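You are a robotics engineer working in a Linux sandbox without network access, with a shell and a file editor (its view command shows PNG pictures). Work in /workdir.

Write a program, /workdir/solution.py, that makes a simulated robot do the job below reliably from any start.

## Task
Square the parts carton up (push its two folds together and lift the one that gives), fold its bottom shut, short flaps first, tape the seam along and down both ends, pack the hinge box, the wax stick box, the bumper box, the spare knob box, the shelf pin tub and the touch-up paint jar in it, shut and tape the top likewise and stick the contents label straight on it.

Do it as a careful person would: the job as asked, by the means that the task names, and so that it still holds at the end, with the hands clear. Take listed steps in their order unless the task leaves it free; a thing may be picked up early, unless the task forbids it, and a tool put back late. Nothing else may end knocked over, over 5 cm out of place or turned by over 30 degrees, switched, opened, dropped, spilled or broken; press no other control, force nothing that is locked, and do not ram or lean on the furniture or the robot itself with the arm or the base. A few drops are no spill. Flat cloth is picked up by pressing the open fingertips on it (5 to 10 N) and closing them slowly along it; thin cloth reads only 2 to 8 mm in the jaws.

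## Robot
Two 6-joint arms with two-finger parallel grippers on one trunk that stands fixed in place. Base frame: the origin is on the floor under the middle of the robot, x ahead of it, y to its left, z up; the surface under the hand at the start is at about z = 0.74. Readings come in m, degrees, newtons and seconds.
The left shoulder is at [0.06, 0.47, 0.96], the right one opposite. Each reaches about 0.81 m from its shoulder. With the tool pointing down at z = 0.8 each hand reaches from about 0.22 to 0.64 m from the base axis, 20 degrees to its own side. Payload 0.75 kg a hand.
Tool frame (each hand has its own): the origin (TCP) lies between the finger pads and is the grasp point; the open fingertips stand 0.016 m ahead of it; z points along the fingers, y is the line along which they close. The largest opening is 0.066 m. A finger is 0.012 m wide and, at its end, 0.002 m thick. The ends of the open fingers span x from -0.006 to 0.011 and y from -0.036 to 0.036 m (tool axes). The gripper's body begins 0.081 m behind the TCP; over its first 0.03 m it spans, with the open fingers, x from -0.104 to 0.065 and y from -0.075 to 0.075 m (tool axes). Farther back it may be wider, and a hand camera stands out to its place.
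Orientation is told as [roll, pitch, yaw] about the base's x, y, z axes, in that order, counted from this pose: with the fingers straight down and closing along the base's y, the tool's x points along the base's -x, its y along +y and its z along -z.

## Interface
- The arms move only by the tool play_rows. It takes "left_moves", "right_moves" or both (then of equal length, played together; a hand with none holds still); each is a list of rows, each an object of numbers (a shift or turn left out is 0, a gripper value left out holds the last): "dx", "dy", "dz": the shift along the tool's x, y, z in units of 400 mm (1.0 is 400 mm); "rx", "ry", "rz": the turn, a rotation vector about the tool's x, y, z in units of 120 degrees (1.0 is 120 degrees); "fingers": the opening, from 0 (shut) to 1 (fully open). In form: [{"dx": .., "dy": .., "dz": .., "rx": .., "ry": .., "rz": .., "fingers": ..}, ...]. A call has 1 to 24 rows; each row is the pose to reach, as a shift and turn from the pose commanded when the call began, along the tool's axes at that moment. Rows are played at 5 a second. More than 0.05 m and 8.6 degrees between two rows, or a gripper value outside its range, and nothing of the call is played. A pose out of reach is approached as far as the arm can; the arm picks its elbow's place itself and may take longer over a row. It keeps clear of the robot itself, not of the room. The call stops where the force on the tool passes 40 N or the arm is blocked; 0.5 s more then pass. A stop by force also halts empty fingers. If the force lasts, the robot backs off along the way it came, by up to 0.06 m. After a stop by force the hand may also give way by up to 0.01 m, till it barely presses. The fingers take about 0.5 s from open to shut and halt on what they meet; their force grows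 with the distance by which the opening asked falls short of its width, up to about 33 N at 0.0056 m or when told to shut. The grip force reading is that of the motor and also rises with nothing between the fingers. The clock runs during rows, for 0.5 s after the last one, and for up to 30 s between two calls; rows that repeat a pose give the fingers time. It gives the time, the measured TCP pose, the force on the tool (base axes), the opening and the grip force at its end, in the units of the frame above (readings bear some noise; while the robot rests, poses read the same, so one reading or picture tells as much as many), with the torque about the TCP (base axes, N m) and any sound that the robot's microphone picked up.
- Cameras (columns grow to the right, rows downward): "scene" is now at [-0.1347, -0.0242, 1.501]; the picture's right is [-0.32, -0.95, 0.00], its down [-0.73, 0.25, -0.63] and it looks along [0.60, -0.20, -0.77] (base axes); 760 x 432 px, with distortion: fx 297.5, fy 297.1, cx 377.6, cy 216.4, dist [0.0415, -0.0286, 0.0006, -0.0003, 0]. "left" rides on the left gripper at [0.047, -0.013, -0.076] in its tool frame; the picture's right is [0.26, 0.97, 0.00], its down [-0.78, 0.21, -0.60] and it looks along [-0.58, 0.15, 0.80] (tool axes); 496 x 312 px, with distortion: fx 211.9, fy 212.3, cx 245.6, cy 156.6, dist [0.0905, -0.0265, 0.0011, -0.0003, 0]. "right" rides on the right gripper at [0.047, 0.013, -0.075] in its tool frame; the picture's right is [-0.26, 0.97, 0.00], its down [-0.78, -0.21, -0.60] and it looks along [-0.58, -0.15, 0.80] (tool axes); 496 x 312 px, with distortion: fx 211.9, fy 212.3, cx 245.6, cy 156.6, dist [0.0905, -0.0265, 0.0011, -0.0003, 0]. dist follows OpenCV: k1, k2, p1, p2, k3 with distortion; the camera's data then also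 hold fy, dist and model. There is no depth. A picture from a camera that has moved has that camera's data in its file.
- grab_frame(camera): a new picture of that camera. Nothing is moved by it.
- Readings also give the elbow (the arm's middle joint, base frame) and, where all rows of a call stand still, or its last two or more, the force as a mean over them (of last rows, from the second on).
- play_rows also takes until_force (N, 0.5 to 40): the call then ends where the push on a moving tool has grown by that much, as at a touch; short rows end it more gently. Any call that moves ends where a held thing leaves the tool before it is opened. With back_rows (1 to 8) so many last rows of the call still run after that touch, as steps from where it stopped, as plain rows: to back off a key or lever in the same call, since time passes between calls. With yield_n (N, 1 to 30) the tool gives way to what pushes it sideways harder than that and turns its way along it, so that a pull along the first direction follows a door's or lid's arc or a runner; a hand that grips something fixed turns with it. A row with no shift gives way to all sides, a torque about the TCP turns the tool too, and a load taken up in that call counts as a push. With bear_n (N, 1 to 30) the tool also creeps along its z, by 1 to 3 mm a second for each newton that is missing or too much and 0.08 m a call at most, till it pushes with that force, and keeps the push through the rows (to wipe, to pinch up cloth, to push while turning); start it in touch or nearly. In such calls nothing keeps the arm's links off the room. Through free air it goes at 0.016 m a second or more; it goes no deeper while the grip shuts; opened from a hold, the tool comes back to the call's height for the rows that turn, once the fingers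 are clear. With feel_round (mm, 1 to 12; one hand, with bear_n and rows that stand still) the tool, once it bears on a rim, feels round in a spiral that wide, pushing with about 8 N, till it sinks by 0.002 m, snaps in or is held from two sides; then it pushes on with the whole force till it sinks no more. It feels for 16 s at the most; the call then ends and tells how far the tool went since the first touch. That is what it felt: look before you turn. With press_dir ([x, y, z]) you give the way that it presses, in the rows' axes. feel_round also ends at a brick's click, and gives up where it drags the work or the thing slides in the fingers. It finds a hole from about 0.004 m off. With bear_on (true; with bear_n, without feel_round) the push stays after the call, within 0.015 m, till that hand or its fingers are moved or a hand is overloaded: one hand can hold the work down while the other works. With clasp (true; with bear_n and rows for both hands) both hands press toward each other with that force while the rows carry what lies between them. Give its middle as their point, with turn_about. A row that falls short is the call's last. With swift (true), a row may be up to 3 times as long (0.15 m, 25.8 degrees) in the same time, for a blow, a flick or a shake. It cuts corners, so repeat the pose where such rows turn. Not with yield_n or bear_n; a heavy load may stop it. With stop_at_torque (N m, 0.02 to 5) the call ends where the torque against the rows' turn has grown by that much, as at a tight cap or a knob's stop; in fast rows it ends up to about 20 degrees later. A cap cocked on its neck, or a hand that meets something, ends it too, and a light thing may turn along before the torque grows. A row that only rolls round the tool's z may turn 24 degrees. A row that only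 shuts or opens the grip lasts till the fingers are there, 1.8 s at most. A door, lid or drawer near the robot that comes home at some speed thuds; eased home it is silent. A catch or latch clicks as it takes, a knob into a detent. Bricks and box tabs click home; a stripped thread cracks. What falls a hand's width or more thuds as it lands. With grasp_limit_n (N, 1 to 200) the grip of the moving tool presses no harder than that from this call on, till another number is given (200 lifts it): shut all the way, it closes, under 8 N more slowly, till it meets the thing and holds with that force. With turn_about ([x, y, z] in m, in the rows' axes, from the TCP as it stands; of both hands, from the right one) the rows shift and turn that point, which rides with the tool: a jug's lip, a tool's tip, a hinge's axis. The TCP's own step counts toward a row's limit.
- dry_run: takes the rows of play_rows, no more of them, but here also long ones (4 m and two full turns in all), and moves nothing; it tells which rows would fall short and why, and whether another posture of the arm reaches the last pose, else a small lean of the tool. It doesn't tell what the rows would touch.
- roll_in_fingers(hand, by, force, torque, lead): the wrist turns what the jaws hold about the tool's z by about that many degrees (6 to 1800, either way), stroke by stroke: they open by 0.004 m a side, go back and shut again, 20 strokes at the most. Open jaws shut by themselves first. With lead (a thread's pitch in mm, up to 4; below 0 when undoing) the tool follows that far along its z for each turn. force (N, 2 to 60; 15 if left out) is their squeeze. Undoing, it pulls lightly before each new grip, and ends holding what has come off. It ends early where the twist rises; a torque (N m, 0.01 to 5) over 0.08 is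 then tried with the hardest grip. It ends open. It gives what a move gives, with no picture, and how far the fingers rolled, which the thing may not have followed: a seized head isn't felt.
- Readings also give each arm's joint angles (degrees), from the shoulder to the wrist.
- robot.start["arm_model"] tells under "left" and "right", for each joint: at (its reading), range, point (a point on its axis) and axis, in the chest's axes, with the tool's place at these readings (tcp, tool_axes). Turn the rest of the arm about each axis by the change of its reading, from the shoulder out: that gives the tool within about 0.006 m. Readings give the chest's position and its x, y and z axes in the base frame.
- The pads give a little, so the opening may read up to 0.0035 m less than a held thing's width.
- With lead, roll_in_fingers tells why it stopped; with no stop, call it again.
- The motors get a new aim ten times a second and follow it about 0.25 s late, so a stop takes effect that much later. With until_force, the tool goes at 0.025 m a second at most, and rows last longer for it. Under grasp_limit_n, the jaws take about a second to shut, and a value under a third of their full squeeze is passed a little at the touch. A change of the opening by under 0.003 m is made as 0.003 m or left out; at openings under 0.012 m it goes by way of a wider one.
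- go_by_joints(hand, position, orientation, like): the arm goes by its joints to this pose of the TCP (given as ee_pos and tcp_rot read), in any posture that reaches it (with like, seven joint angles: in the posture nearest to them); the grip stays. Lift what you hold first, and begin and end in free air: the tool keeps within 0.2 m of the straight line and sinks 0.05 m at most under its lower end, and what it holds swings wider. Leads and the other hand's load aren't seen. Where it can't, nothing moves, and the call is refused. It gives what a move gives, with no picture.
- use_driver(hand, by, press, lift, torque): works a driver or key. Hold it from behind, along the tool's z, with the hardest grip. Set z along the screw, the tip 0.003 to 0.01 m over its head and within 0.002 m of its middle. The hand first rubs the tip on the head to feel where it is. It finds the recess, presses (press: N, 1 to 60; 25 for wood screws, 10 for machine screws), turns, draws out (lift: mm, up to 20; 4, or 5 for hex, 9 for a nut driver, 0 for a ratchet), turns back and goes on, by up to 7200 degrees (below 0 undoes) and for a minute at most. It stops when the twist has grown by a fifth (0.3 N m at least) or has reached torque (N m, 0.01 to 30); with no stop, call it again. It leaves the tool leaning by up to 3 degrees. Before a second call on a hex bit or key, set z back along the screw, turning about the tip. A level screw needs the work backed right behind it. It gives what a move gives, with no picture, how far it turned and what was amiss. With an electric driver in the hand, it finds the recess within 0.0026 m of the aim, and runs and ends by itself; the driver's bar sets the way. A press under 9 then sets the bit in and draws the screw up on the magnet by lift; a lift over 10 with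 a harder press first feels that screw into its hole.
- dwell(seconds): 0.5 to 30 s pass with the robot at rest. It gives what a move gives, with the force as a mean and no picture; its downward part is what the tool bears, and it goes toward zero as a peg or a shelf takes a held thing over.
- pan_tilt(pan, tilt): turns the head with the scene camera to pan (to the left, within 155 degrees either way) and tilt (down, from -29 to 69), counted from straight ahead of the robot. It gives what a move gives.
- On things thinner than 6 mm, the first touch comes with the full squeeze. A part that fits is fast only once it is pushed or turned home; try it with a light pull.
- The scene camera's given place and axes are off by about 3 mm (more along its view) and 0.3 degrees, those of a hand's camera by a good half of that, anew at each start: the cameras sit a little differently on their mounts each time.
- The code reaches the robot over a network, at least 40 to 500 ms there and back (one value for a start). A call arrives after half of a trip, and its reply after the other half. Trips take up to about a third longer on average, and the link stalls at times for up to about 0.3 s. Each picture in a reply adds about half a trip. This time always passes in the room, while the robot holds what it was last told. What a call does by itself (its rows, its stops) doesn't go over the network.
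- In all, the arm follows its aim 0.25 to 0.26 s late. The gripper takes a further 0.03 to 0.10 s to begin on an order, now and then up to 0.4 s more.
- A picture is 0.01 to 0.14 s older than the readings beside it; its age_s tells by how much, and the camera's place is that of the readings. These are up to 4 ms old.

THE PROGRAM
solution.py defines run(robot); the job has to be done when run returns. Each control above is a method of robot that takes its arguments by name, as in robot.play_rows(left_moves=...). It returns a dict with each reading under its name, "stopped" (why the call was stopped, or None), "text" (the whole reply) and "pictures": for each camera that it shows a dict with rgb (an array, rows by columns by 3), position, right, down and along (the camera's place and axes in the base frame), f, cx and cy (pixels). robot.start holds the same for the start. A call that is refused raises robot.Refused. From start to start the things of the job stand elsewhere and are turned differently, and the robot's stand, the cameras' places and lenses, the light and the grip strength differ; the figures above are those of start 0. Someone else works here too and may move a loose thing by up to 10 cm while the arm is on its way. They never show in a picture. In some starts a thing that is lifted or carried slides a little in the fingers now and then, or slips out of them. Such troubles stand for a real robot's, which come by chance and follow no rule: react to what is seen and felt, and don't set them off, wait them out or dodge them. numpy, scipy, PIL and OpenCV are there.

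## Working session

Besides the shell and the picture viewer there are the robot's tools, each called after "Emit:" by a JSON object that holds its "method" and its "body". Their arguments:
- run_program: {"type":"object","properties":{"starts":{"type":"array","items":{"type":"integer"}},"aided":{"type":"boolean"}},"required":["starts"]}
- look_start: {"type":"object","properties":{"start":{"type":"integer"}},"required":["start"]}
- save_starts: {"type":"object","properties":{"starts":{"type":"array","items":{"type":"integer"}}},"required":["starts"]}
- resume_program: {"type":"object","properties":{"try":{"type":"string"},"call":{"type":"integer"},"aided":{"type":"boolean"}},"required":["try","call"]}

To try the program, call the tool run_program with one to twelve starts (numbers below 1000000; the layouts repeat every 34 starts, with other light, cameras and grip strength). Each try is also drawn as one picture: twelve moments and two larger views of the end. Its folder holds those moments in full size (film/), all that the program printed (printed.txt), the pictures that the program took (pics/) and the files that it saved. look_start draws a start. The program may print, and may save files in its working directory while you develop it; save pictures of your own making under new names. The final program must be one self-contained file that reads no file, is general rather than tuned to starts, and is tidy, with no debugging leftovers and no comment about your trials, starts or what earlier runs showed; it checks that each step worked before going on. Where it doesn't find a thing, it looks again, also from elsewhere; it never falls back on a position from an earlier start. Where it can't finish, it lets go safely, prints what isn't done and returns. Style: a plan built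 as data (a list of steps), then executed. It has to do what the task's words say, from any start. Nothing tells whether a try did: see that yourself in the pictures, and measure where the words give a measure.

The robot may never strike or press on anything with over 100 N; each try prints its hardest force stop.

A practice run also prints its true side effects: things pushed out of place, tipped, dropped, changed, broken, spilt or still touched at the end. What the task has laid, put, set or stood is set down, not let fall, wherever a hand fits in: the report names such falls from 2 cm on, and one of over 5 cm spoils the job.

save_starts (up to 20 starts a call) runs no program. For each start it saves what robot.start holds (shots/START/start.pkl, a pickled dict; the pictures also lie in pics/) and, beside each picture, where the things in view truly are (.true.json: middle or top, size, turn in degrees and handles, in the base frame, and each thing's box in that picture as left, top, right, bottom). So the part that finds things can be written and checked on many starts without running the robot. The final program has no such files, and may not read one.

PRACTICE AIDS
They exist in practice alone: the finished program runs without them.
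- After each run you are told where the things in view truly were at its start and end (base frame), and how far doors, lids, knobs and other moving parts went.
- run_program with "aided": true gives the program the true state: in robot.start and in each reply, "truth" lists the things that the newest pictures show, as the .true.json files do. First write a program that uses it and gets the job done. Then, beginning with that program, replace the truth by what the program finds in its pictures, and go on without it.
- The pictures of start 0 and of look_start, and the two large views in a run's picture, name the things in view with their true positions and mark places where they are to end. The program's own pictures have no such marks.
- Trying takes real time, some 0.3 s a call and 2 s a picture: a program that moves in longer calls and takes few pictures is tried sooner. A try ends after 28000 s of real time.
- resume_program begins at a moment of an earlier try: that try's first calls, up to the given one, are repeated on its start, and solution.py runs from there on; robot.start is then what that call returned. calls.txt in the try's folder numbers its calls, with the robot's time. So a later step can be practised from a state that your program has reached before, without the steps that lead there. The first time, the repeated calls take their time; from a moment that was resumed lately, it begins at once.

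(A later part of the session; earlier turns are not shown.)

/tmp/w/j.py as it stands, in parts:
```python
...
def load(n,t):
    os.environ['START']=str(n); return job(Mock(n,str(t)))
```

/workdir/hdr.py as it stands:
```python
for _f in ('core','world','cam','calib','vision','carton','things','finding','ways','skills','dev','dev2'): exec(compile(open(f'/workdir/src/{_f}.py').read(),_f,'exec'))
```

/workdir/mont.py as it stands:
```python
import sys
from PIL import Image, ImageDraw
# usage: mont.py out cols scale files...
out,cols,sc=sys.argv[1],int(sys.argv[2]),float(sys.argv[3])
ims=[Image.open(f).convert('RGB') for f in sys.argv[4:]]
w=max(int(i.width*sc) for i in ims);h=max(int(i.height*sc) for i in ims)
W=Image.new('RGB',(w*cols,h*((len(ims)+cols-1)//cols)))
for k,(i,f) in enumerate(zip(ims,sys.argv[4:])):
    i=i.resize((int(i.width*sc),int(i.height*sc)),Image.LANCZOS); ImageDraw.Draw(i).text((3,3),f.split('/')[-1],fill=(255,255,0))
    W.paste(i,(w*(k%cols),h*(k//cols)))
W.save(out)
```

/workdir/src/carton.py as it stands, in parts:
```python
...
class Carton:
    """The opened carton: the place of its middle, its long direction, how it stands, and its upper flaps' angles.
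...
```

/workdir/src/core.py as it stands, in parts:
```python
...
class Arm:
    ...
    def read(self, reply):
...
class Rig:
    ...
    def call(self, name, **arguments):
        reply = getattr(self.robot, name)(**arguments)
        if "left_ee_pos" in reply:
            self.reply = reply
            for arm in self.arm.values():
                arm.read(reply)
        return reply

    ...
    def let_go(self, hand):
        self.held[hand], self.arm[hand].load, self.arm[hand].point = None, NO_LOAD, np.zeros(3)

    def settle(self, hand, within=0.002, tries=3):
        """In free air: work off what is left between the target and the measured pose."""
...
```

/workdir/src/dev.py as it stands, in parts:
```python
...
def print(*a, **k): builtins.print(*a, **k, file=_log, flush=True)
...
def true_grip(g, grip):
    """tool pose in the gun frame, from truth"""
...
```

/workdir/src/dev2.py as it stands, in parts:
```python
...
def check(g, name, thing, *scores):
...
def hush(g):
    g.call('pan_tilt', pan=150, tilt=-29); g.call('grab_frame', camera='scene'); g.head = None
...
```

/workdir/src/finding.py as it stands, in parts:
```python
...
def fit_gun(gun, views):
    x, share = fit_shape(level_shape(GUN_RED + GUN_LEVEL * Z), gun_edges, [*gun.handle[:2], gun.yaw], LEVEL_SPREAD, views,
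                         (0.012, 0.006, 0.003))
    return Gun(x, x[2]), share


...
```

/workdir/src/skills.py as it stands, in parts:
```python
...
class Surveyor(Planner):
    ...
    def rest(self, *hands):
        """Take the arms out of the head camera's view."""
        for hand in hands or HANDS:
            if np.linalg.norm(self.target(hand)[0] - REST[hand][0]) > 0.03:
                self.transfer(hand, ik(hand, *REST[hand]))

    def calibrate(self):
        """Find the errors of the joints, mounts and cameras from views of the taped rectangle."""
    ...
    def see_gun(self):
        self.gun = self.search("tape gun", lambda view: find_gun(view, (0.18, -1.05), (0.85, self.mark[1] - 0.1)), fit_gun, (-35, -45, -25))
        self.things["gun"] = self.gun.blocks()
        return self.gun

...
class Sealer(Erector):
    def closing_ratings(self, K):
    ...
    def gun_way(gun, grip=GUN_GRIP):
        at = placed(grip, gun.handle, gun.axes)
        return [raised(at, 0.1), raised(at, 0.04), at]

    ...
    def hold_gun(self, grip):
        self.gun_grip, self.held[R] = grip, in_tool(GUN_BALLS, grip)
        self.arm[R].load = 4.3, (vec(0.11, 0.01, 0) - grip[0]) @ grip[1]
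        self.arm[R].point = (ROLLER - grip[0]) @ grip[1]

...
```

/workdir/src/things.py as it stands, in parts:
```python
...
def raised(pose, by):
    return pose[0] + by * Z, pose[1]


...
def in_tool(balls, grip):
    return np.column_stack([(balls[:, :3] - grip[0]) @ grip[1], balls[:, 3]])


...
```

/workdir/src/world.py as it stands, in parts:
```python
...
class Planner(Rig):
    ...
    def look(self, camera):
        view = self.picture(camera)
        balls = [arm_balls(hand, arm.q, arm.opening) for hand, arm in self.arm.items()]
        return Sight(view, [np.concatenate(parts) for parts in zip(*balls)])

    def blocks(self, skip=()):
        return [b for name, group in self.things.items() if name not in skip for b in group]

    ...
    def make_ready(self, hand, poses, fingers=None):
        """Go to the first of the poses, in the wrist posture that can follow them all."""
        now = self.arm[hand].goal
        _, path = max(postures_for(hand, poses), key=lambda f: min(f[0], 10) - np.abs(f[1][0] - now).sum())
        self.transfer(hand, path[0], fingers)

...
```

```bash
cd /workdir; cat src/finding.py src/vision.py
```

```text
# ---------------------------------------------------------------- finding the things

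def fit_item(item, views, reaches=(0.012, 0.006, 0.003), blocks=()):
    """The item moved to where the pictures show it, and how well it fits there."""
    def moved(x):
        return Item(item.name, vec(x[0], x[1], item.foot[2]), x[2], item.size)

    x, share = fit_shape(lambda x: moved(x).points(), lambda view, points: [(item.tint, outline(view, points))],
                         [*item.foot[:2], item.yaw], vec(0.02, 0.02, 0.01 if item.round else 30), views, reaches, lambda x: blocks)
    return moved(x), share


def likeness(item, view):
    """How well the picture's colours agree with the item standing there, from 0 to about 1."""
    inner, outer = in_and_around(view, item.points())
    own, around = (view.sample(view.tint(item.tint), pixels) for pixels in (inner, outer))
    if item.round:
        pale = np.clip(0.5 + 5 * (view.sample(view.light, inner)[2:].mean() + 0.25), 0, 1)
        return (own.mean() - around.mean()) * (pale if item.name == TUB else 1 - pale)
    filled = np.maximum(own, view.sample(view.tint("grey"), inner)).mean()
    return min(1.0, own.mean() / 0.3) * filled - around.mean()


def find_item(name, view, low, high, level=TABLE, blocks=()):
    """The likeliest place of an item between two corners of the bench, and how sure that is."""
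    sample = Item(name, np.zeros(3), 0)
    xs, ys = grid(low, high, 0.004)
    top = view.top_view(view.tint(sample.tint), xs, ys, level + sample.size[2] / 2)
    blobs = cv2.GaussianBlur(top, (0, 0), 3.5) - 0.8 * cv2.GaussianBlur(top, (0, 0), 9)
    options = [(0.0, sample)]
    for i, j in peaks(blobs, 8, 11):
        item = Item(name, vec(xs[i], ys[j], level), 0)
        if not view.sees(item.points(), blocks).any():
            continue
        for step, turns in ((0.013, range(0, 180, 22)), (0.007, range(0, 180, 22)), (0.004, (-11, 0, 11))):
            item = max((Item(name, item.foot + vec(dx, dy, 0), item.yaw + turn) for turn in ([0] if item.round else turns)
                        for dx in (-step, 0, step) for dy in (-step, 0, step)), key=lambda guess: likeness(guess, view))
        for turn in (0, 90) if name == KNOB else (0,):
            fitted, share = fit_item(Item(name, item.foot, item.yaw + turn), [view], blocks=blocks)
            options.append((share * likeness(fitted, view), fitted))
    return max(options, key=lambda option: option[0])[::-1]


def level_shape(points):
    """The function that places points by x, y and yaw."""
    return lambda x: vec(x[0], x[1], 0) + points @ about_z(np.radians(x[2])).T


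LEVEL_SPREAD = vec(0.02, 0.02, 10)


def find_label(view, low, high):
    xs, ys = grid(low, high, 0.003)
    x, score = match(view.top_view(view.tint("white"), xs, ys, LABEL_LEVEL), xs, ys, border(LABEL - 0.01), border(LABEL + 0.016), range(-44, 45, 4))
    return Feeder(x, x[2]), score


def fit_label(feeder, views):
    sheet = level_shape(border(LABEL, 1) + LABEL_LEVEL * Z)
    x, share = fit_shape(sheet, lambda view, points: [("white", outline(view, points))], [*feeder.middle[:2], feeder.yaw],
                         LEVEL_SPREAD, views, (0.008, 0.004, 0.002))
    return Feeder(x, x[2]), share


def find_gun(view, low, high):
    xs, ys = grid(low, high, 0.003)
    plus = np.vstack([ring(HUB, 0.025), border((0.11, 0.006), 5) + 0.005 * X])
    minus = np.vstack([ring(HUB, 0.048), border((0.15, 0.075), 5)])
    x, score = match(view.top_view(view.tint("red"), xs, ys, GUN_LEVEL + 0.02), xs, ys, plus, minus, range(-60, 61, 4))
    return Gun(x, x[2]), score


def gun_edges(view, points):
    return [("red", outline(view, points[:18]) + outline(view, points[18:], 18))]


def fit_gun(gun, views):
    x, share = fit_shape(level_shape(GUN_RED + GUN_LEVEL * Z), gun_edges, [*gun.handle[:2], gun.yaw], LEVEL_SPREAD, views,
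                         (0.012, 0.006, 0.003))
    return Gun(x, x[2]), share


def fit_grip(points, edges, grip, pose, views, reaches):
    """A grip as the pictures show it: the thing may have slid and pivoted between the fingers of a hand at this pose."""
    def changed(x):
        return grip[0] + vec(x[0], 0, x[1]), rot(Y, x[2]) @ grip[1]

    def shape(x):
        p, axes = changed(x)
        return pose[0] + (points - p) @ axes @ pose[1].T

    fits = []
    for pivot in (0, -12, 12, -26, 26):
        fits.append(fit_shape(shape, edges, [0, 0, pivot], vec(0.01, 0.01, 15), views, reaches))
        if fits[-1][1] > 0.8:
            break
    x, share = max(fits, key=lambda fit: fit[1])
    return changed(x), share


def pivot_between(a, b):
    return float(np.linalg.norm(turn_of(a[1] @ b[1].T)))


def find_flat(view, low, high):
    xs, ys = grid(low, high, 0.002)
    light = view.top_view(view.light, xs, ys, TABLE + 0.011)
    dark = np.clip((cv2.GaussianBlur(light, (0, 0), 4) - light) / 0.1, -0.3, 1) * view.top_view(view.tint("wood"), xs, ys, TABLE + 0.011)
    lines = np.vstack([np.linspace(a, b, 30) for a, b in FLAT_LINES.reshape(-1, 2, 3)])
    beside = np.vstack([lines + 0.011 * heading(a) for a in (45, 135, 225, 315)])
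    x, score = match(cv2.GaussianBlur(dark, (0, 0), 1), xs, ys, lines, beside, np.arange(-135, -44, 1.5))
    return Flat(x, x[2]), score


def fit_flat(flat, views):
    pairs = [(k, k + 1) for k in range(0, len(FLAT_LINES), 2)]
    x, share = fit_shape(level_shape(FLAT_LINES), lambda view, points: [("line", pairs)], [*flat.middle[:2], flat.yaw],
                         LEVEL_SPREAD, views, (0.008, 0.004, 0.002))
    return Flat(x, x[2]), share


def fit_carton(carton, views, reaches=(0.016, 0.008, 0.004)):
    def moved(x):
        return Carton(x, x[2], carton.stance, x[3:5], x[5])

    spread = vec(0.02, 0.02, 10, 6, 10, 1 if carton.stance == UPRIGHT else 10)
    x, share = fit_shape(lambda x: moved(x).points(), lambda view, points: [("any", carton.edges())],
                         [*carton.centre[:2], carton.yaw, *carton.flaps, carton.shear], spread, views, reaches, lambda x: moved(x).blocks())
    return moved(x), share


def find_carton(carton, view):
    """The carton at the place near its last one where the picture has most of its edges."""
    slopes = np.dstack([cv2.Sobel(cv2.GaussianBlur(view.light, (0, 0), 1.5), -1, *way) for way in ((1, 0), (0, 1))])
    xs, ys = grid((-0.13, -0.13), (0.135, 0.135), 0.006)
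    shifts, guesses = np.array([vec(x, y, 0) for x in xs for y in ys]), []
    for turn in range(-24, 25, 4):
        guess = Carton(carton.centre, carton.yaw + turn, carton.stance, carton.flaps, carton.shear)
        weights, _, normals = edge_points(view, guess.points(), guess.edges(), guess.blocks(), 7)
        if len(weights):
            across = (view.sample(slopes, view.project(shifts[:, None] + weights @ guess.points())) * normals).sum(2)
            score = np.tanh(np.abs(across) / 0.35).mean(1).reshape(len(xs), len(ys))
            guesses += [(score[i, j], xs[i], ys[j], guess.yaw) for i, j in peaks(score, 3, 5)]
    fits = [fit_carton(Carton(carton.centre + vec(x, y, 0), yaw, carton.stance, carton.flaps, carton.shear), [view], (0.01, 0.006, 0.004))
            for _, x, y, yaw in sorted(guesses)[-6:]]
    return max(fits + [(carton, 0.0)], key=lambda fit: fit[1])


class Clutter:
    """A map of the bench that tells how far each place is from anything that lies there."""

    def __init__(self, views, front):
        self.xs, self.ys = grid((0.15, -0.35), (0.75, 0.85), 0.003)
        x, y = np.meshgrid(self.xs, self.ys, indexing="ij")
        points, bare = np.stack([x, y, np.full_like(x, TABLE + 0.003)], -1), np.zeros(x.shape, bool)
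        taken = x < front
        for view in views:
            seen = view.sees(points.reshape(-1, 3)).reshape(x.shape)
            odd = np.max([view.tint(name) for name in ("blue", "green", "yellow", "red", "grey")] + [view.tint("orange") - 0.25], 0)
            odd = view.sample(odd, view.project(points)) > 0.3
            taken, bare = taken | seen & odd, bare | seen & ~odd
        self.free = ndimage.distance_transform_edt(bare & ~taken) * 0.003

    def room(self, points):
        at = (np.asarray(points)[:, :2] - [self.xs[0], self.ys[0]]) / 0.003
        return float(ndimage.map_coordinates(self.free, at.T, order=1).min())


# ---------------------------------------------------------------- fitting shapes to pictures

# A tint is the least of some sums of a pixel's redness, blueness and lightness, counted from those of the bench, and one.
TINTS = {"blue": [(0, 2.0, 0, -0.4)], "green": [(-1.7, 0, 0, 0), (-1.7, -1.7, 0, 0)], "yellow": [(0, -1.8, 0, 0), (-2.7, -1.8, 0, 0)],
         "orange": [(3.3, 0, 0, -0.1)], "red": [(1.1, 1.1, 0, -0.15), (2.0, 0, 0, -0.3)], "grey": [(0, 4.5, 0, 0), (0, -4.5, 0, 3.0)],
         "white": [(0, 4.5, 0, 0), (0, -4.5, 0, 3.0), (0, 0, 1.0, 0.7)], "wood": [(4, 0, 0, 1.3), (-4, 0, 0, 1.4), (0, 4, 0, 1.6), (0, -6, 0, 1.4)]}


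class Sight(View):
    """A view that knows its colours and where the arms stand in its way."""

    def __init__(self, view, balls):
        self.__dict__.update(view.__dict__)
        self.balls, self.maps = balls, {}
        logs = np.log(cv2.GaussianBlur(self.rgb.astype(np.float32), (0, 0), 0.6) + 8)
        red, blue, light = logs[..., 0] - logs[..., 1], logs[..., 2] - logs[..., 1], logs.mean(2)
        wood = (np.abs(red - 0.24) < 0.16) & (np.abs(blue + 0.42) < 0.18) & (light > 4.4)
        usual = (0.215, -0.39, 4.95)
        self.red, self.blue, self.light = (m - (np.median(m[wood]) if wood.mean() > 0.05 else u) for m, u in zip((red, blue, light), usual))

    def tint(self, name):
        """How much each pixel has of a colour, from 0 to 1."""
        if name not in self.maps:
            sums = [a * self.red + b * self.blue + c * self.light + d for a, b, c, d in TINTS[name]]
            self.maps[name] = np.clip(np.min(sums, 0), 0, 1).astype(np.float32)
        return self.maps[name]

    def sees(self, points, blocks=()):
        """Which points lie in the picture, with neither an arm nor one of the blocks before them."""
        rays = points - self.p
        far = np.linalg.norm(rays, axis=1)
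        rays = rays / far[:, None]
        centres, radii = self.balls[0] - self.p, self.balls[1] + 0.003
        along = rays @ centres.T
        hidden = ((centres ** 2).sum(1) - along ** 2 < radii ** 2) & (along > 0) & (along < far[:, None])
        seen = self.shows(self.project(points), 3) & ~hidden[:, np.linalg.norm(centres, axis=1) > radii + 0.004].any(1)
        for centre, R, half in blocks:
            ends = (np.stack([-half, half])[:, None] - (self.p - centre) @ R) / (rays @ R + 1e-12)
            enter, leave = ends.min(0).max(1), ends.max(0).min(1)
            seen &= ~((enter < leave) & (enter > 0) & (enter < far - 0.012))
        return seen


def corners(b):
    return b[0] + (np.array([(x, y, z) for x in (-1, 1) for y in (-1, 1) for z in (-1, 1)]) * b[2]) @ b[1].T


def ring(centre, radius, axes=np.eye(3)):
    return centre + radius * np.array([heading(a) for a in range(0, 360, 20)]) @ axes.T


def outline(view, points, first=0):
    """The edges round a convex part, as pairs of indices counted from first."""
    hull = first + cv2.convexHull(view.project(points).astype(np.float32), returnPoints=False)[:, 0]
    return list(zip(hull, np.roll(hull, -1)))


def edge_points(view, points, edges, blocks=(), spacing=4.0):
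    """Visible places along the edges: their weights on the points, their pixels and the edges' normals there."""
    pixels, rows, directions = view.project(points), [], []
    for a, b in edges:
        n = int(np.clip(np.linalg.norm(pixels[a] - pixels[b]) / spacing, 1, 24))
        weights = np.zeros((n, len(points)))
        weights[:, b] = (np.arange(n) + 0.5) / n
        weights[:, a] = 1 - weights[:, b]
        rows.append(weights)
        directions += [points[b] - points[a]] * n
    weights = np.vstack(rows)
    seen = view.sees(weights @ points, blocks)
    places = weights[seen] @ points
    at = view.project(places)
    along = view.project(places + 0.01 * np.array(directions)[seen]) - at
    return weights[seen], at, along[:, ::-1] * [1, -1] / (np.linalg.norm(along, axis=1)[:, None] + 1e-9)


def edge_strength(view, tint, at, normals, offsets):
    """How much like an edge the picture is at offsets (half a pixel apart) along the normals.

    For a tint that is its fall toward the outside, for "line" a dark line, for "any" a step or line in the brightness."""
    wide = np.r_[offsets[0] - np.arange(4, 0, -1) / 2, offsets, offsets[-1] + np.arange(1, 5) / 2]
    across = at[:, None] + wide[:, None] * normals[:, None]
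    image, along = view.tint(tint) if tint in TINTS else view.light, normals[:, None, ::-1] * [1, -1]
    profile = np.mean([view.sample(image, across + k * along) for k in ((-1, 0, 1) if tint in TINTS else (-2, -1, 0, 1, 2))], 0)
    step = profile[:, 2:-6] - profile[:, 6:-2]
    if tint in TINTS:
        return np.maximum(step, 0)
    line = (profile[:, :-8] + profile[:, 8:]) / 2 - profile[:, 4:-4]
    return 4 * np.tanh((np.hypot(step, line) if tint == "any" else 1.5 * np.maximum(line, 0)) / 0.6)


def fit_shape(shape, edges, x, spread, views, reaches, blocks=lambda x: ()):
    """Parameters near x for which the points shape(x) fit the pictures, and the share of their edges that is found there.

    edges(view, points) gives pairs of a tint and its edges; reaches are the ever shorter distances searched, in metres."""
    x, first = np.array(x, float), np.array(x, float)

    def misfit(x, found):
        points = shape(x)
        return np.concatenate([((view.project(weights @ points) - at) * normals).sum(1) for view, weights, at, normals in found] + [np.zeros(0)])

    for reach in reaches:
        points, found, looked = shape(x), [], 0
        for view in views:
            span = np.ceil(2 * max(1.5, reach * view.f[0] / np.linalg.norm(points.mean(0) - view.p))) / 2
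            offsets = np.arange(-span, span + 0.1, 0.5)
            for tint, pairs in edges(view, points):
                weights, at, normals = edge_points(view, points, pairs, blocks(x))
                looked += len(at)
                if len(at):
                    strength = edge_strength(view, tint, at, normals, offsets)
                    best = (strength * np.exp(-0.7 * (offsets / span) ** 2)).argmax(1)
                    near = strength ** 4 * (np.abs(offsets - offsets[best, None]) < 1.6)
                    good = strength[np.arange(len(at)), best] > 0.17
                    shift = (near @ offsets) / (near.sum(1) + 1e-12)
                    found.append((view, weights[good], (at + shift[:, None] * normals)[good], normals[good]))
        for _ in range(4):
            off = misfit(x, found)
            slopes = np.column_stack([(misfit(x + 0.02 * step, found) - off) / 0.02 for step in np.diag(spread)])
            weighted = slopes.T / (1 + (off / max(0.7, span / 4)) ** 2)
            x -= spread * np.linalg.solve(weighted @ slopes + np.eye(len(x)), weighted @ off + (x - first) / spread)
    return x, float((np.abs(misfit(x, found)) < 1.3).sum() / max(looked, 12))


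def in_and_around(view, points):
    """Pixels within the outline of the points, and in a band round it."""
    hull = cv2.convexHull(view.project(points).astype(np.float32))[:, 0]
    middle, rim = hull.mean(0), np.vstack([hull + k * (np.roll(hull, 1, 0) - hull) for k in (0, 0.33, 0.67)])
    return (middle + np.array(k)[:, None, None] * (rim - middle) for k in ((0.3, 0.55, 0.7, 0.82), (1.3, 1.5)))


def match(top, xs, ys, plus, minus, yaws):
    """Place, yaw and score at which a top view is highest at the points plus and lowest at the points minus."""
    step, best = xs[1] - xs[0], []
    points = np.vstack([plus, minus])
    weights = np.r_[np.full(len(plus), 1 / len(plus)), np.full(len(minus), -1 / len(minus))]
    half = int(np.linalg.norm(points[:, :2], axis=1).max() / step) + 2
    for yaw in yaws:
        template = np.zeros((2 * half + 1,) * 2, np.float32)
        np.add.at(template, tuple(np.round((points @ rot(Z, yaw).T)[:, :2] / step).astype(int).T + half), weights)
        score = cv2.filter2D(top, -1, template, borderType=cv2.BORDER_CONSTANT)
        i, j = np.unravel_index(score.argmax(), score.shape)
        best.append((float(score[i, j]), xs[i], ys[j], yaw))
    return vec(*max(best)[1:]), max(best)[0]


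def grid(low, high, step):
    return np.arange(low[0], high[0], step), np.arange(low[1], high[1], step)


def border(size, count=16):
    """Points round a level rectangle."""
    ends = corners(block(np.zeros(3), (*size, 0)))[[0, 2, 6, 4]]
    return np.vstack([np.linspace(a, b, count, endpoint=False) for a, b in zip(ends, np.roll(ends, 1, 0))])


def peaks(image, count, apart):
    """Indices of the highest places of an image."""
    rows, columns = np.nonzero((image == ndimage.maximum_filter(image, apart)) & (image > 0.08))
    return sorted(zip(rows, columns), key=lambda at: -image[at])[:count]
```

```bash
cd /workdir; cat src/old_skills.py | sed -n 1,140p; echo ------; cat runs/067*/solution.py 2>/dev/null | head -80; ls runs | tail -30; ls
```

```text
# ---------------------------------------------------------------- the steps

class Job(Planner):
    def move_carton(self, start, end, top, force=12):
        """Clasp the carton at start and set it down at end (each: point between the hands, azimuth, roll), by way of height top."""
        (p0, az0, roll0), (p1, az1, roll1) = start, end
        over = [(vec(*(p0 + (p1 - p0) * k)[:2], top), az0 + (az1 - az0) * k, roll0 + (roll1 - roll0) * k) for k in np.linspace(0, 1, 13)]
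        carry = joined(*(clasp(*at, force=force) for at in over))
        near = clasp(p0 + 0.02 * Z, az0, roll0, 0.035)
        away = clasp(p1 + 0.02 * Z, az1, roll1, 0.035)
        whole = joined(near, clasp(*start), carry, clasp(*end), away)
        for hand, fingers in ((L, 0), (R, 0.85)):
            self.make_ready(hand, whole[hand], fingers)
        self.trace(clasp(*start, gap=0.012))
        for hand in HANDS:
            self.settle(hand)
        self.trace(joined(clasp(*start, gap=0.001), clasp(*start, force=force)), step=0.007); self.note('clasped')
        self.trace({hand: way[:1] for hand, way in carry.items()}, step=0.015); self.note('up')
        self.trace({hand: way[1:7] for hand, way in carry.items()}, step=0.015, turn=5); self.note('half')
        self.trace({hand: way[7:] for hand, way in carry.items()}, step=0.015, turn=5); self.note('over')
        self.trace(clasp(p1 + 0.012 * Z, az1, roll1, force=force), step=0.015)
        self.trace(clasp(p1 - 0.004 * Z, az1, roll1, force=force), step=0.006); self.note('down')
        self.trace(joined(clasp(*end), clasp(*end, gap=0.012), away), step=0.008); self.note('away')

    def pick(self, hand, item, yaw, grip):
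        fingers = min(1.0, (item.size[1] + 0.02) / FULL_OPENING)
        at = placed(grip, item.foot, rot(Z, yaw))
        self.make_ready(hand, [raised(at, 0.07), at], fingers)
        self.settle(hand)
        self.look(hand)
        self.go(hand, *raised(at, 0.03))
        self.settle(hand)
        self.go(hand, *at, step=0.012)
        self.settle(hand, 0.003, 1); show(self, hand, 'pick')
        width = self.grip(hand, 0); print('  pick', item.name, width)
        del self.things[item.name]
        self.held[hand] = item.balls(grip)
        self.arm[hand].load = (0.6, np.zeros(3))
        self.go(hand, *raised(at, 0.08), step=0.02)

    def release(self, hand, item):
        self.let_go(hand)
        self.grip(hand, (item.size[1] + 0.01) / FULL_OPENING)

    def set_down(self, hand, item, grip):
        at = placed(grip, item.foot, rot(Z, item.yaw))
        self.make_ready(hand, [raised(at, 0.06), at])
        self.go(hand, *raised(at, 0.015))
        self.settle(hand)
        self.go(hand, *raised(at, -0.002), step=0.008)
        self.release(hand, item)
        self.go(hand, *raised(at, 0.07))
        self.things[item.name] = item.blocks()

    def pack_pose(self, item, grip, along, across, level):
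        """The item leans toward the carton's middle, so that the gripper fits between the flaps, and stands on its inner edge."""
        K, side = self.carton, np.copysign(1, across)
        axes = rot(K.along, 460 * across) @ np.column_stack([K.along, K.across, Z])
        edge = vec(*K.at(along, across - side * item.size[1] / 2)[:2], TABLE + level)
        return placed(grip, edge + side * item.size[1] / 2 * axes[:, 1], axes)

    def fold(self, kind, top, hold):
        """Fold a pair of flaps to the angle top, hold them there and let them spring back."""
        K = self.see_carton()
        there, back = flap_ways(K, kind, -20, top), flap_ways(K, kind, top, 55 if kind == "short" else 30, 0)
        for hand in (R, L):
            self.make_ready(hand, there[hand], 0)
            self.settle(hand)
        self.trace(there, step=0.015); show(self, L, 'top'); show(self, R); carton(self)
        self.call("dwell", seconds=hold); carton(self)
        self.trace(back, step=0.015)
        self.trace({hand: [raised(self.target(hand), 0.05)] for hand in HANDS}); carton(self, 'released')

    def take_gun(self):
        gun = self.see_gun()
        at = placed(GUN_GRIP, gun.handle, gun.axes)
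        self.make_ready(R, [raised(at, 0.08), at], 0.62)
        self.look(R)
        gun = self.see_gun()
        at = placed(GUN_GRIP, gun.handle, gun.axes)
        self.go(R, *raised(at, 0.04))
        self.settle(R)
        self.go(R, *at, step=0.015)
        self.settle(R, 0.003, 1)
        print('  gun', self.grip(R, 0))
        del self.things["gun"]
        self.held[R] = in_tool(GUN_BALLS, GUN_GRIP)
        self.arm[R].load = (4.3, GUN_GRIP[1].T @ (vec(0.11, 0.01, 0) - GUN_GRIP[0]))
        self.arm[R].point = GUN_GRIP[1].T @ (ROLLER - GUN_GRIP[0])
        self.go(R, *raised(at, 0.1), step=0.02)
        self.gun = gun

    def return_gun(self):
        at = placed(GUN_GRIP, self.gun.handle, self.gun.axes)
        self.make_ready(R, [raised(at, 0.1), at])
        self.go(R, *raised(at, 0.02))
        self.settle(R)
        self.go(R, *at, step=0.01)
        self.let_go(R)
        self.go(R, *at)
        self.grip(R, 0.62)
        self.go(R, *raised(at, 0.1))
        self.things["gun"] = self.gun.blocks()

    def press(self, way, fingers):
        self.make_ready(L, way, fingers)
        self.settle(L)
        self.trace({L: way[1:]}, step=0.012); show(self, L, 'press'); carton(self)

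    def lift_off(self, hand):
        p, axes = self.target(hand)
        self.trace({hand: [(p + 0.01 * Z, axes), (p + 0.035 * Z - 0.025 * axes[:, 2], axes)]}, step=0.008)

    def tape(self):
        K = self.see_carton()
        self.press(hold_way(K), 1)
        self.flaps = (90, 90)
        K = self.see_carton()
        self.take_gun()
        self.make_ready(R, sum(tape_ways(K, GUN_GRIP), []))
        self.look(R); grip = true_grip(self, GUN_GRIP)
        come, climb, first, rest, descend, leave = tape_ways(K, grip)

        def roll(way, settle=False, step=0.01):
            for point in way:
                self.trace({R: [point]}, step=step); print(self.n, gun_true(self, K, grip))
            if settle:
                self.settle(R)

        roll(come[1:], True)
        roll(climb, True)
        roll(first)
        self.lift_off(L)
        self.press(side_hold_way(K), 0)
        roll(rest, True)
        roll(descend)
        roll(leave, step=0.02)
        self.lift_off(L)
------
for _f in ('core','world','cam','calib','carton','things','skills','dev','dev2'): exec(compile(open(f'/workdir/src/{_f}.py').read(),_f,'exec'))
PACKING = (("wax stick box", (-0.066,-.079), 0.004, 0.007, -12, 0.0225), ("bumper box", (0.072,.086), -0.008, 0.007, 36, -.016), ("hinge box", (0.002,.002), -0.042, 0.006, 8, 0),
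           ("touch-up paint jar", (-.022,-.022), 0.042, 0.005, 4, 0), ("shelf pin tub", (0.044,.028), 0.042, 0.006, 22, 0), ("spare knob box", (.002,.002), -0.042, 0.046, 8, 0))
def run(robot):
    g,ex=job(robot); K=g.carton=true_carton(g)
    g.transfer(R, ik(R, vec(.35,-.45,1.0), DOWN))
    for name,us,a,level,tilt,off in PACKING:
      for attempt in range(3):
       try:
        it=true_item(g,name); grip=it.grip(tilt,off); opts=[]
        for yaw in (range(-180,180,20) if name in ROUND else (it.yaw,it.yaw-180)):
            at=placed(grip,it.foot,rot(Z,yaw)); opts.append((g.rate(L,[raised(at,.07),at],1,(name,'bench')),yaw))
        print(name,max(opts)); g.pick(L,it,max(opts)[1],grip)
        at=g.pack_pose(it,grip,us[0],a,level); top=(vec(*at[0][:2],.975),at[1])
        g.make_ready(L,[top,at]); g.settle(L)
        g.go(L,*raised(at,.05),step=.02); g.settle(L); show(g,L,'above')
        g.go(L,*raised(at,.009),step=.012); show(g,L,'low'); g.settle(L,.002,2); show(g,L,'low')
        g.go(L,*g.pack_pose(it,grip,us[1],a,level+.008),step=.006); show(g,L,'slid')
        at=g.pack_pose(it,grip,us[1],a,level-.001)
        g.go(L,*at,step=.006); show(g,L,'at'); g.settle(L,.003,1); show(g,L,'at'); g.look(L); print('  ',in_carton(g,name))
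        g.release(L,it); g.go(L,*raised(at,.03),step=.012); g.go(L,*top); g.look(L); print('  ',in_carton(g,name)); break
       except Slipped as e:
        print('SLIP',e); g.look(L); g.look('scene')
    g.transfer(L, ik(L, vec(.35,.35,1.0), DOWN)); g.carton=true_carton(g)
    g.view_from(L,K.at(0,0,.22),K.at(0,0,-.1))
    for n in ITEM_SIZE: print(in_carton(g,n))
    keep(g)
057_start0
058_start0
059_start0
060_start0
061_start0
062_start0
063_start0
064_start0
065_start0
066_start0
067_start0
068_start0
069_start0
070_start0
071_start0
072_start0
073_start0
073_start18
073_start2
073_start9
074_start18
074_start5
074_start6
075_start5
076_start5
077_start5
078_start5
079_start5
080_start5
081_start5
ana1.py
ana2.py
ana3.py
ana4.py
cache
crop.py
ed.sh
hdr.py
lint.py
lr.sh
mock.py
mont.py
pics
runs
sh.sh
shots
solution.py
src
start0
tools.py
```

```bash
cd /workdir; cat /tmp/w/j.py; cat mock.py | head -70; cat cache/index.txt | tail -12; cat src/cam.py | sed -n 1,60p; cat src/calib.py; grep -h "grip_force" runs/0{53,79}*/calls.txt | head -3; head -5 runs/079*/calls.txt
```

```text
"""offline job from a kept state: exec, then g=load(start,time)"""
import os,sys
src=open('/workdir/mock.py').read().split("os.makedirs('/tmp/mock'")[0]; exec(src)
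os.makedirs('/tmp/mock',exist_ok=True);os.chdir('/tmp/mock')
exec(open('/workdir/hdr.py').read()); import builtins; dprint=print; print=builtins.print
def load(n,t):
    os.environ['START']=str(n); return job(Mock(n,str(t)))
"""kinematic dry check of solution.py: python3 mock.py [start [kept time]]"""
import sys,pickle,json,os,runpy,copy,glob
exec(open('/workdir/src/core.py').read())
class Mock:
    class Refused(Exception): pass
    def __init__(s,n,t=None):
        s.start=pickle.load(open(f'/workdir/shots/{n%34%20}/start.pkl','rb')); s.pics=s.start['pictures']
        s.start['truth']=[]; s.kept_time=float(t or 0); st=None
        if t: st=pickle.load(open(f'/workdir/cache/k{n}_{t}.pkl','rb')); s.start.update(st['reply']); s.start['truth']=[]
        s.start['time_s']=-1.0
        s.r=dict(s.start); s.r['text']='time_s'; s.r['stopped']=None; A={h:Arm(h,s.r) for h in HANDS}; s.P={h:st['arms'][h]['sent'] if st else A[h].reading for h in A}; s.Q={h:A[h].angles for h in A}; s.n=0
    def put(s,h):
        q=np.degrees(s.Q[h])*JOINT_SIGN[h]
        s.r[h+'_ee_pos']=s.P[h][0];s.r[h+'_tcp_rot']=Rotation.from_matrix(s.P[h][1]@DOWN.T).as_euler('xyz',degrees=True);s.r[h+'_joint angles']=np.insert(q,2,0)
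    def play_rows(s,**k):
        s.n+=1
        for h in HANDS:
            p0,R0=s.P[h]
            for row in k.get(h+'_moves',[]):
                p=p0+R0@vec(*[row.get(a,0) for a in('dx','dy','dz')])*.4;R=R0@turned(vec(*[row.get(a,0) for a in('rx','ry','rz')])*120)
                q=ik(h,p,R,s.Q[h])
                if (q<JOINT_RANGE[:,0]).any() or (q>JOINT_RANGE[:,1]).any() or np.abs(q-s.Q[h]).max()>0.6: print('MOCK: bad row call',s.n,h,p,np.degrees(q).round())
                s.P[h]=p,R;s.Q[h]=q
            s.put(h)
        return dict(s.r)
    def go_by_joints(s,hand,position,orientation,like):
        s.n+=1; s.Q[hand]=np.radians(np.delete(like,2))*JOINT_SIGN[hand]; s.P[hand]=vec(*position),Rotation.from_euler('xyz',orientation,degrees=True).as_matrix()@DOWN; s.put(hand); return dict(s.r)
    def __getattr__(s,n):
        def f(**k): s.n+=1; return dict(s.r)
        return f
os.makedirs('/tmp/mock',exist_ok=True);os.chdir('/tmp/mock');n=int(sys.argv[1]) if len(sys.argv)>1 else 0;os.environ['START']=str(n)
runpy.run_path('/workdir/solution.py')['run'](Mock(n,sys.argv[2] if len(sys.argv)>2 else None));print('mock ok');os.system('grep -v see log.txt|tail -${T:-25}|cut -c1-170')
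075_start5 start 5 time 143.3 n 73 surveyed
075_start5 start 5 time 410.9 n 211 parked
076_start5 start 5 time 450.9 n 227 slid
076_start5 start 5 time 500.7 n 247 squared
077_start5 start 5 time 515.2 n 260 squared
078_start5 start 5 time 509.1 n 255 squared
078_start5 start 5 time 548.9 n 275 standing
079_start5 start 5 time 553.0 n 277 standing
079_start5 start 5 time 640.9 n 315 folded


# ---------------------------------------------------------------- cameras

class View:
    """A picture with its camera model."""

    def __init__(self, picture):
        self.rgb = np.ascontiguousarray(picture["rgb"])
        self.height, self.width = self.rgb.shape[:2]
        self.p = np.array(picture["position"], float)
        u, _, vt = np.linalg.svd(np.column_stack([picture["right"], picture["down"], picture["along"]]))
        self.R = u @ vt
        self.f = vec(picture["f"], picture.get("fy", picture["f"]))
        self.centre = vec(picture["cx"], picture["cy"])
        self.dist = np.array(picture.get("dist", np.zeros(5)), float)

    def carry(self, old, new):
        """Move the camera with its hand from one tool pose to another."""
        R = new[1] @ old[1].T
        self.p, self.R = new[0] + R @ (self.p - old[0]), R @ self.R

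    def adjusted(self, fix):
        """The camera pose after a small shift (mm) and turn (degrees) on its mount."""
        return self.p + self.R @ fix[:3] / 1000, self.R @ turned(fix[3:])

    def _distort(self, x, y):
        k1, k2, p1, p2, k3 = self.dist
        r = np.minimum(x * x + y * y, 2.6)
        g = 1 + r * (k1 + r * (k2 + r * k3))
        return np.stack([x * g + 2 * p1 * x * y + p2 * (r + 2 * x * x),
                         y * g + p1 * (r + 2 * y * y) + 2 * p2 * x * y], -1)

    def project(self, points):
        c = (np.asarray(points, float) - self.p) @ self.R
        depth = np.maximum(c[..., 2], 1e-3)
        x, y = np.clip(c[..., 0] / depth, -4, 4), np.clip(c[..., 1] / depth, -4, 4)
        return np.where(c[..., 2:] > 0.01, self._distort(x, y) * self.f + self.centre, -1000.0)

    def local_rays(self, pixels):
        wanted = (np.asarray(pixels, float) - self.centre) / self.f
        n = wanted.copy()
        for _ in range(10):
            n = n + wanted - self._distort(n[..., 0], n[..., 1])
        return np.concatenate([n, np.ones_like(n[..., :1])], -1)

    def rays(self, pixels):
        return self.local_rays(pixels) @ self.R.T

    def on_plane(self, pixels, z):
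        d = self.rays(pixels)
        return self.p + d * ((z - self.p[2]) / d[..., 2:])

    def shows(self, pixels, margin=2):
        return np.all((pixels > margin) & (pixels < vec(self.width, self.height) - 1 - margin), -1)

    def sample(self, image, pixels):
        shape = pixels.shape[:-1]
        grid = np.clip(pixels, -10, 3000).astype(np.float32).reshape(shape[0], -1, 2)
        return cv2.remap(image, grid[..., 0], grid[..., 1], cv2.INTER_LINEAR).reshape(shape + image.shape[2:])


REST = {"left": (vec(0.30, 0.46, 1.05), DOWN), "right": (vec(0.26, -0.66, 1.10), DOWN)}
CALIBRATION_POSES = {
    "left": [((0.51, 0.0, 0.95), (-40, 50, 80)), ((0.28, -0.09, 0.95), (-50, 60, 90)), ((0.32, 0.09, 0.95), (-180, 70, -90)),
             ((0.29, -0.12, 0.95), (-10, 20, 110)), ((0.36, -0.05, 0.98), (-130, 20, -110)),
             ((0.33, -0.03, 0.97), (-80, 40, -110)), ((0.28, -0.11, 0.96), (-100, 70, -110))],
    "right": [((0.27, -0.59, 0.96), (130, 70, 40)), ((0.49, -0.56, 0.96), (90, 40, 30)), ((0.28, -0.26, 0.96), (170, 80, 110)),
              ((0.29, -0.57, 1.03), (60, 40, 110)), ((0.29, -0.44, 1.0), (-50, 40, -100)),
              ((0.51, -0.16, 0.96), (-20, 90, 60)), ((0.46, -0.28, 0.97), (110, 40, -120))]}
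1 4.4 s play_rows
2 6.1 s pan_tilt
3 7.4 s dwell
4 7.7 s grab_frame
5 9.9 s pan_tilt
```

```bash
cd /workdir; cat solution.py; cat runs/081*/log.txt | cut -c1-200; cat /tmp/w/cv.py; cat sh.sh lr.sh
```

```text
for _f in ('core','world','cam','calib','vision','carton','things','finding','ways','skills','dev','dev2'): exec(compile(open(f'/workdir/src/{_f}.py').read(),_f,'exec'))
def run(robot):
    g=job(robot); g.rest(R)
    def see(): g.gun=fit_gun(g.see_gun(),[g.look(R),g.look("scene")])[0]; check(g,"tape gun",g.gun); return g.gun
    try:
        for x,z,beta in ((.058,0,0),(.058,.004,0),(.058,.008,0),(.058,.013,0),(.058,.018,0),(.07,.008,0),(.074,.013,0),(.058,-.010,0),(.058,.006,15),(.058,.006,-15)):
            grip=(vec(x,0,z),rot(Y,beta)@GUN_GRIP[1]); print('--',x,z,beta)
            gun=g.get_ready(see,lambda gun:{R:g.gun_way(gun,grip)},{R:.62}); above,near,at=g.gun_way(gun,grip)
            g.go(R,*near); g.settle(R); g.go(R,*at,step=.015); g.settle(R,.003,1); print(g.grip(R,0),g.reply['right_grip_force']); true_grip(g,grip)
            del g.things['gun']; g.hold_gun(grip)
            g.go(R,*raised(at,.05),step=.008); true_grip(g,grip); g.call('dwell',seconds=4); true_grip(g,grip)
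            g.trace({R:[raised(at,.10),raised(at,.05),raised(at,.10),raised(at,.05)]},step=.045); t=true_grip(g,grip)
            above,_,at=g.gun_way(gun,t); g.go(R,*raised(at,.02)); g.go(R,*at,step=.01); g.let_go(R); g.grip(R,.62); g.go(R,*above)
    except Trouble: pass
-- 0.058 0 0
#320 see tape gun  [0.82 1.  ]
#322 see tape gun  []
#325 see tape gun [-3.  2.] -2 [0.83 1.  ]
#327 see tape gun [-8. -2.] -0 []
0.0218 22.6
   true   [0.0513 0.     0.0013] [ 0.  -0.1  0. ]
   >> 332 ['stopped in row 9 (right hand): the held thing left the tool; the commanded pose is now the measured one']
exec(open('/tmp/w/j.py').read())
from PIL import Image
def draw(im,v,P,edges,c=(255,0,255),k=1):
    for a,b in edges:
        px=v.project(np.linspace(P[a],P[b],8))
        if (px>-500).all(): cv2.polylines(im,[(((px+.5)*k-.5)*16).astype(np.int32)],False,c,1,cv2.LINE_AA,4)
class G: pass
def getview(f):
    d=pickle.load(open(f,'rb')); v=View.__new__(View); v.__dict__.update(d['view']); s=Sight(v,d['balls']); s.truth=d['truth']; s.pose=d['pose']; s.camera=d['camera']; return s
def truecarton(v):
    g=G(); g.fresh=T=v.truth; c,u,a,m,th=box_truth(g,False)
    stance=LYING if abs(a[2])<.5 else ON_FLAPS if c[2]>.84 else UPRIGHT; end='top' if stance==UPRIGHT else 'bottom'
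    fl=[np.mean([T[n]['now'] for n in (f'{s} {end} flap' for s in ss) if n in T] or [84]) for ss in (('left','right'),('front','back'))]
    K=Carton(c,azimuth(u),stance,fl); return Carton(c,azimuth(u),stance,fl,(90-th)*np.sign(np.cross(K.up,u)@m))
def crop(v,P,k=4,pad=15):
    px=v.project(P); lo=np.maximum(px.min(0)-pad,0).astype(int); hi=(px.max(0)+pad).astype(int)
    return cv2.resize(v.rgb,None,fx=k,fy=k,interpolation=cv2.INTER_CUBIC),(slice(lo[1]*k,hi[1]*k),slice(lo[0]*k,hi[0]*k))
def dots(im,v,K,k,c):
    w,at,n=edge_points(v,K.points(),K.edges(),K.blocks())
    for p in at: cv2.circle(im,tuple((((p+.5)*k-.5)*16).astype(int).tolist()),16,c,-1,cv2.LINE_AA,4)
def sheet(ims,f='/tmp/a.png',cols=3):
    h=max(i.shape[0] for i in ims); w=max(i.shape[1] for i in ims); o=np.zeros((h*((len(ims)+cols-1)//cols),w*min(cols,len(ims)),3),np.uint8)
    for n,i in enumerate(ims): o[n//cols*h:n//cols*h+i.shape[0],n%cols*w:n%cols*w+i.shape[1]]=i
    Image.fromarray(o).save(f)
#!/bin/bash
# sh.sh N cols scale : log + montage of last N pics
cd /workdir; d=$(./lr.sh); cut -c1-${W:-200} $d/log.txt; [ -n "$1" ] && python3 mont.py /tmp/a.png ${2:-3} ${3:-0.7} $(ls $d/pics/*.png | tail -$1)
#!/bin/bash
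# print last run dir
ls -d /workdir/runs/*/ | sort | tail -${1:-1} | head -1
```

```bash
cd /workdir; cat > /tmp/w/beta.py <<'E'
exec(open('/tmp/w/j.py').read())
import time
g=load(5,553.0)
for k in list(g.things):
    if k in ('feeder','label'): del g.things[k]
for h,a in g.arm.items(): a.offset=np.zeros(6)
MOUNT.update(NOMINAL)
for beta in (0,10,20,30,40,-15):
    GUN_GRIP=(vec(.066,0,0),aim(0,90-beta,180)); GUN_HELD=in_tool(GUN_BALLS,GUN_GRIP)
    for stance in (ON_FLAPS,UPRIGHT):
        res=[]
        for x in (.345,.375,.405):
          for y in (-.2,-.16,-.125,-.09):
            for yaw in (-85,-75,-66,-56,-46):
                K=Carton(vec(x,y,0),yaw,stance)
                r=g.closing_ratings(K); next(r); res.append((round(next(r),3),x,y,yaw))
        res.sort(reverse=True); print(beta,stance[-6:],sum(r[0]>.01 for r in res),res[:4],[r for r in res if r[1:]==(.375,-.125,-66)])
E
python3 /tmp/w/beta.py
```

```text
0  flaps 29 [(0.037, 0.375, -0.16, -56), (0.037, 0.375, -0.2, -56), (0.037, 0.345, -0.16, -56), (0.036, 0.405, -0.2, -66)] [(0.027, 0.375, -0.125, -66)]
0 bottom 36 [(np.float64(0.017), 0.405, -0.125, -66), (np.float64(0.017), 0.405, -0.16, -66), (np.float64(0.017), 0.405, -0.16, -75), (np.float64(0.017), 0.405, -0.2, -66)] [(np.float64(0.017), 0.375, -0.125, -66)]
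10  flaps 8 [(0.012, 0.405, -0.2, -66), (0.012, 0.375, -0.16, -56), (0.012, 0.375, -0.16, -75), (0.012, 0.345, -0.125, -66)] [(0.011, 0.375, -0.125, -66)]
10 bottom 32 [(np.float64(0.017), 0.405, -0.16, -66), (np.float64(0.017), 0.405, -0.2, -66), (np.float64(0.017), 0.405, -0.2, -75), (np.float64(0.017), 0.375, -0.09, -56)] [(np.float64(0.017), 0.375, -0.125, -66)]
20  flaps 0 [(-1.0, 0.405, -0.09, -46), (-1.0, 0.405, -0.09, -56), (-1.0, 0.405, -0.09, -66), (-1.0, 0.405, -0.09, -75)] [(-1.0, 0.375, -0.125, -66)]
20 bottom 18 [(0.014, 0.375, -0.16, -56), (0.014, 0.375, -0.2, -56), (0.014, 0.345, -0.09, -46), (0.014, 0.345, -0.125, -46)] [(-1.0, 0.375, -0.125, -66)]
30  flaps 9 [(0.024, 0.345, -0.2, -56), (0.024, 0.345, -0.2, -66), (0.023, 0.375, -0.2, -66), (0.022, 0.375, -0.2, -56)] [(-1.0, 0.375, -0.125, -66)]
30 bottom 0 [(-1.0, 0.405, -0.09, -46), (-1.0, 0.405, -0.09, -56), (-1.0, 0.405, -0.09, -66), (-1.0, 0.405, -0.09, -75)] [(-1.0, 0.375, -0.125, -66)]
40  flaps 4 [(0.033, 0.375, -0.2, -56), (0.033, 0.345, -0.2, -56), (0.019, 0.375, -0.16, -56), (0.017, 0.345, -0.16, -56)] [(-1.0, 0.375, -0.125, -66)]
40 bottom 10 [(np.float64(0.017), 0.375, -0.16, -56), (np.float64(0.017), 0.375, -0.2, -56), (0.017, 0.345, -0.125, -46), (0.017, 0.345, -0.16, -46)] [(-1.0, 0.375, -0.125, -66)]
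-15  flaps 33 [(0.043, 0.405, -0.16, -66), (0.043, 0.405, -0.2, -66), (0.043, 0.345, -0.125, -56), (0.041, 0.345, -0.16, -56)] [(0.035, 0.375, -0.125, -66)]
-15 bottom 14 [(np.float64(0.017), 0.405, -0.09, -66), (np.float64(0.017), 0.405, -0.125, -66), (np.float64(0.017), 0.405, -0.16, -66), (np.float64(0.017), 0.405, -0.2, -66)] [(0.013, 0.375, -0.125, -66)]
```

```bash
cd /workdir; cat hdr.py - > solution.py <<'E'
def run(robot):
    g=job(robot); g.calibrate(); g.rest(); g.see_gun(); home=g.gun
    def see(): 
        g.gun,s=fit_gun(g.gun,[g.look(R)]); check(g,"tape gun",g.gun,s); return g.gun
    for x,z,beta in ((.066,0,0),(.066,.006,0),(.058,0,0),(.058,.006,0),(.058,.012,0),(.058,-.006,0),(.05,.006,0),(.05,0,0),(.05,0,15),(.05,0,-15),(.05,0,35),(.042,.003,0),(.066,.003,10)):
        try:
            grip=(vec(x,0,z),aim(0,90-beta,180)); print('--',x,z,beta)
            g.make_ready(R,g.gun_way(g.gun,grip),.62); g.settle(R); gun=see(); above,near,at=g.gun_way(gun,grip)
            g.go(R,*near); g.settle(R); gun=see(); above,near,at=g.gun_way(gun,grip)
            g.go(R,*at,step=.015); g.settle(R,.003,1); print(g.grip(R,0),g.reply['right_grip_force']); g.look(R); true_grip(g,grip)
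            del g.things['gun']; g.hold_gun(grip)
            g.go(R,*raised(at,.025),step=.008); g.call('dwell',seconds=2); true_grip(g,grip)
        except Trouble as e: print('TROUBLE',e)
        g.go(R,*at,step=.01); g.let_go(R); g.grip(R,.62); g.go(R,*above); g.things['gun']=g.gun.blocks()
    hush(g)
E
python3 lint.py
```

```text
no attribute sum return errors(x), {camera: sum(g.sum() > 12 for g, shot in zip(good, shots) if s
lint done
```

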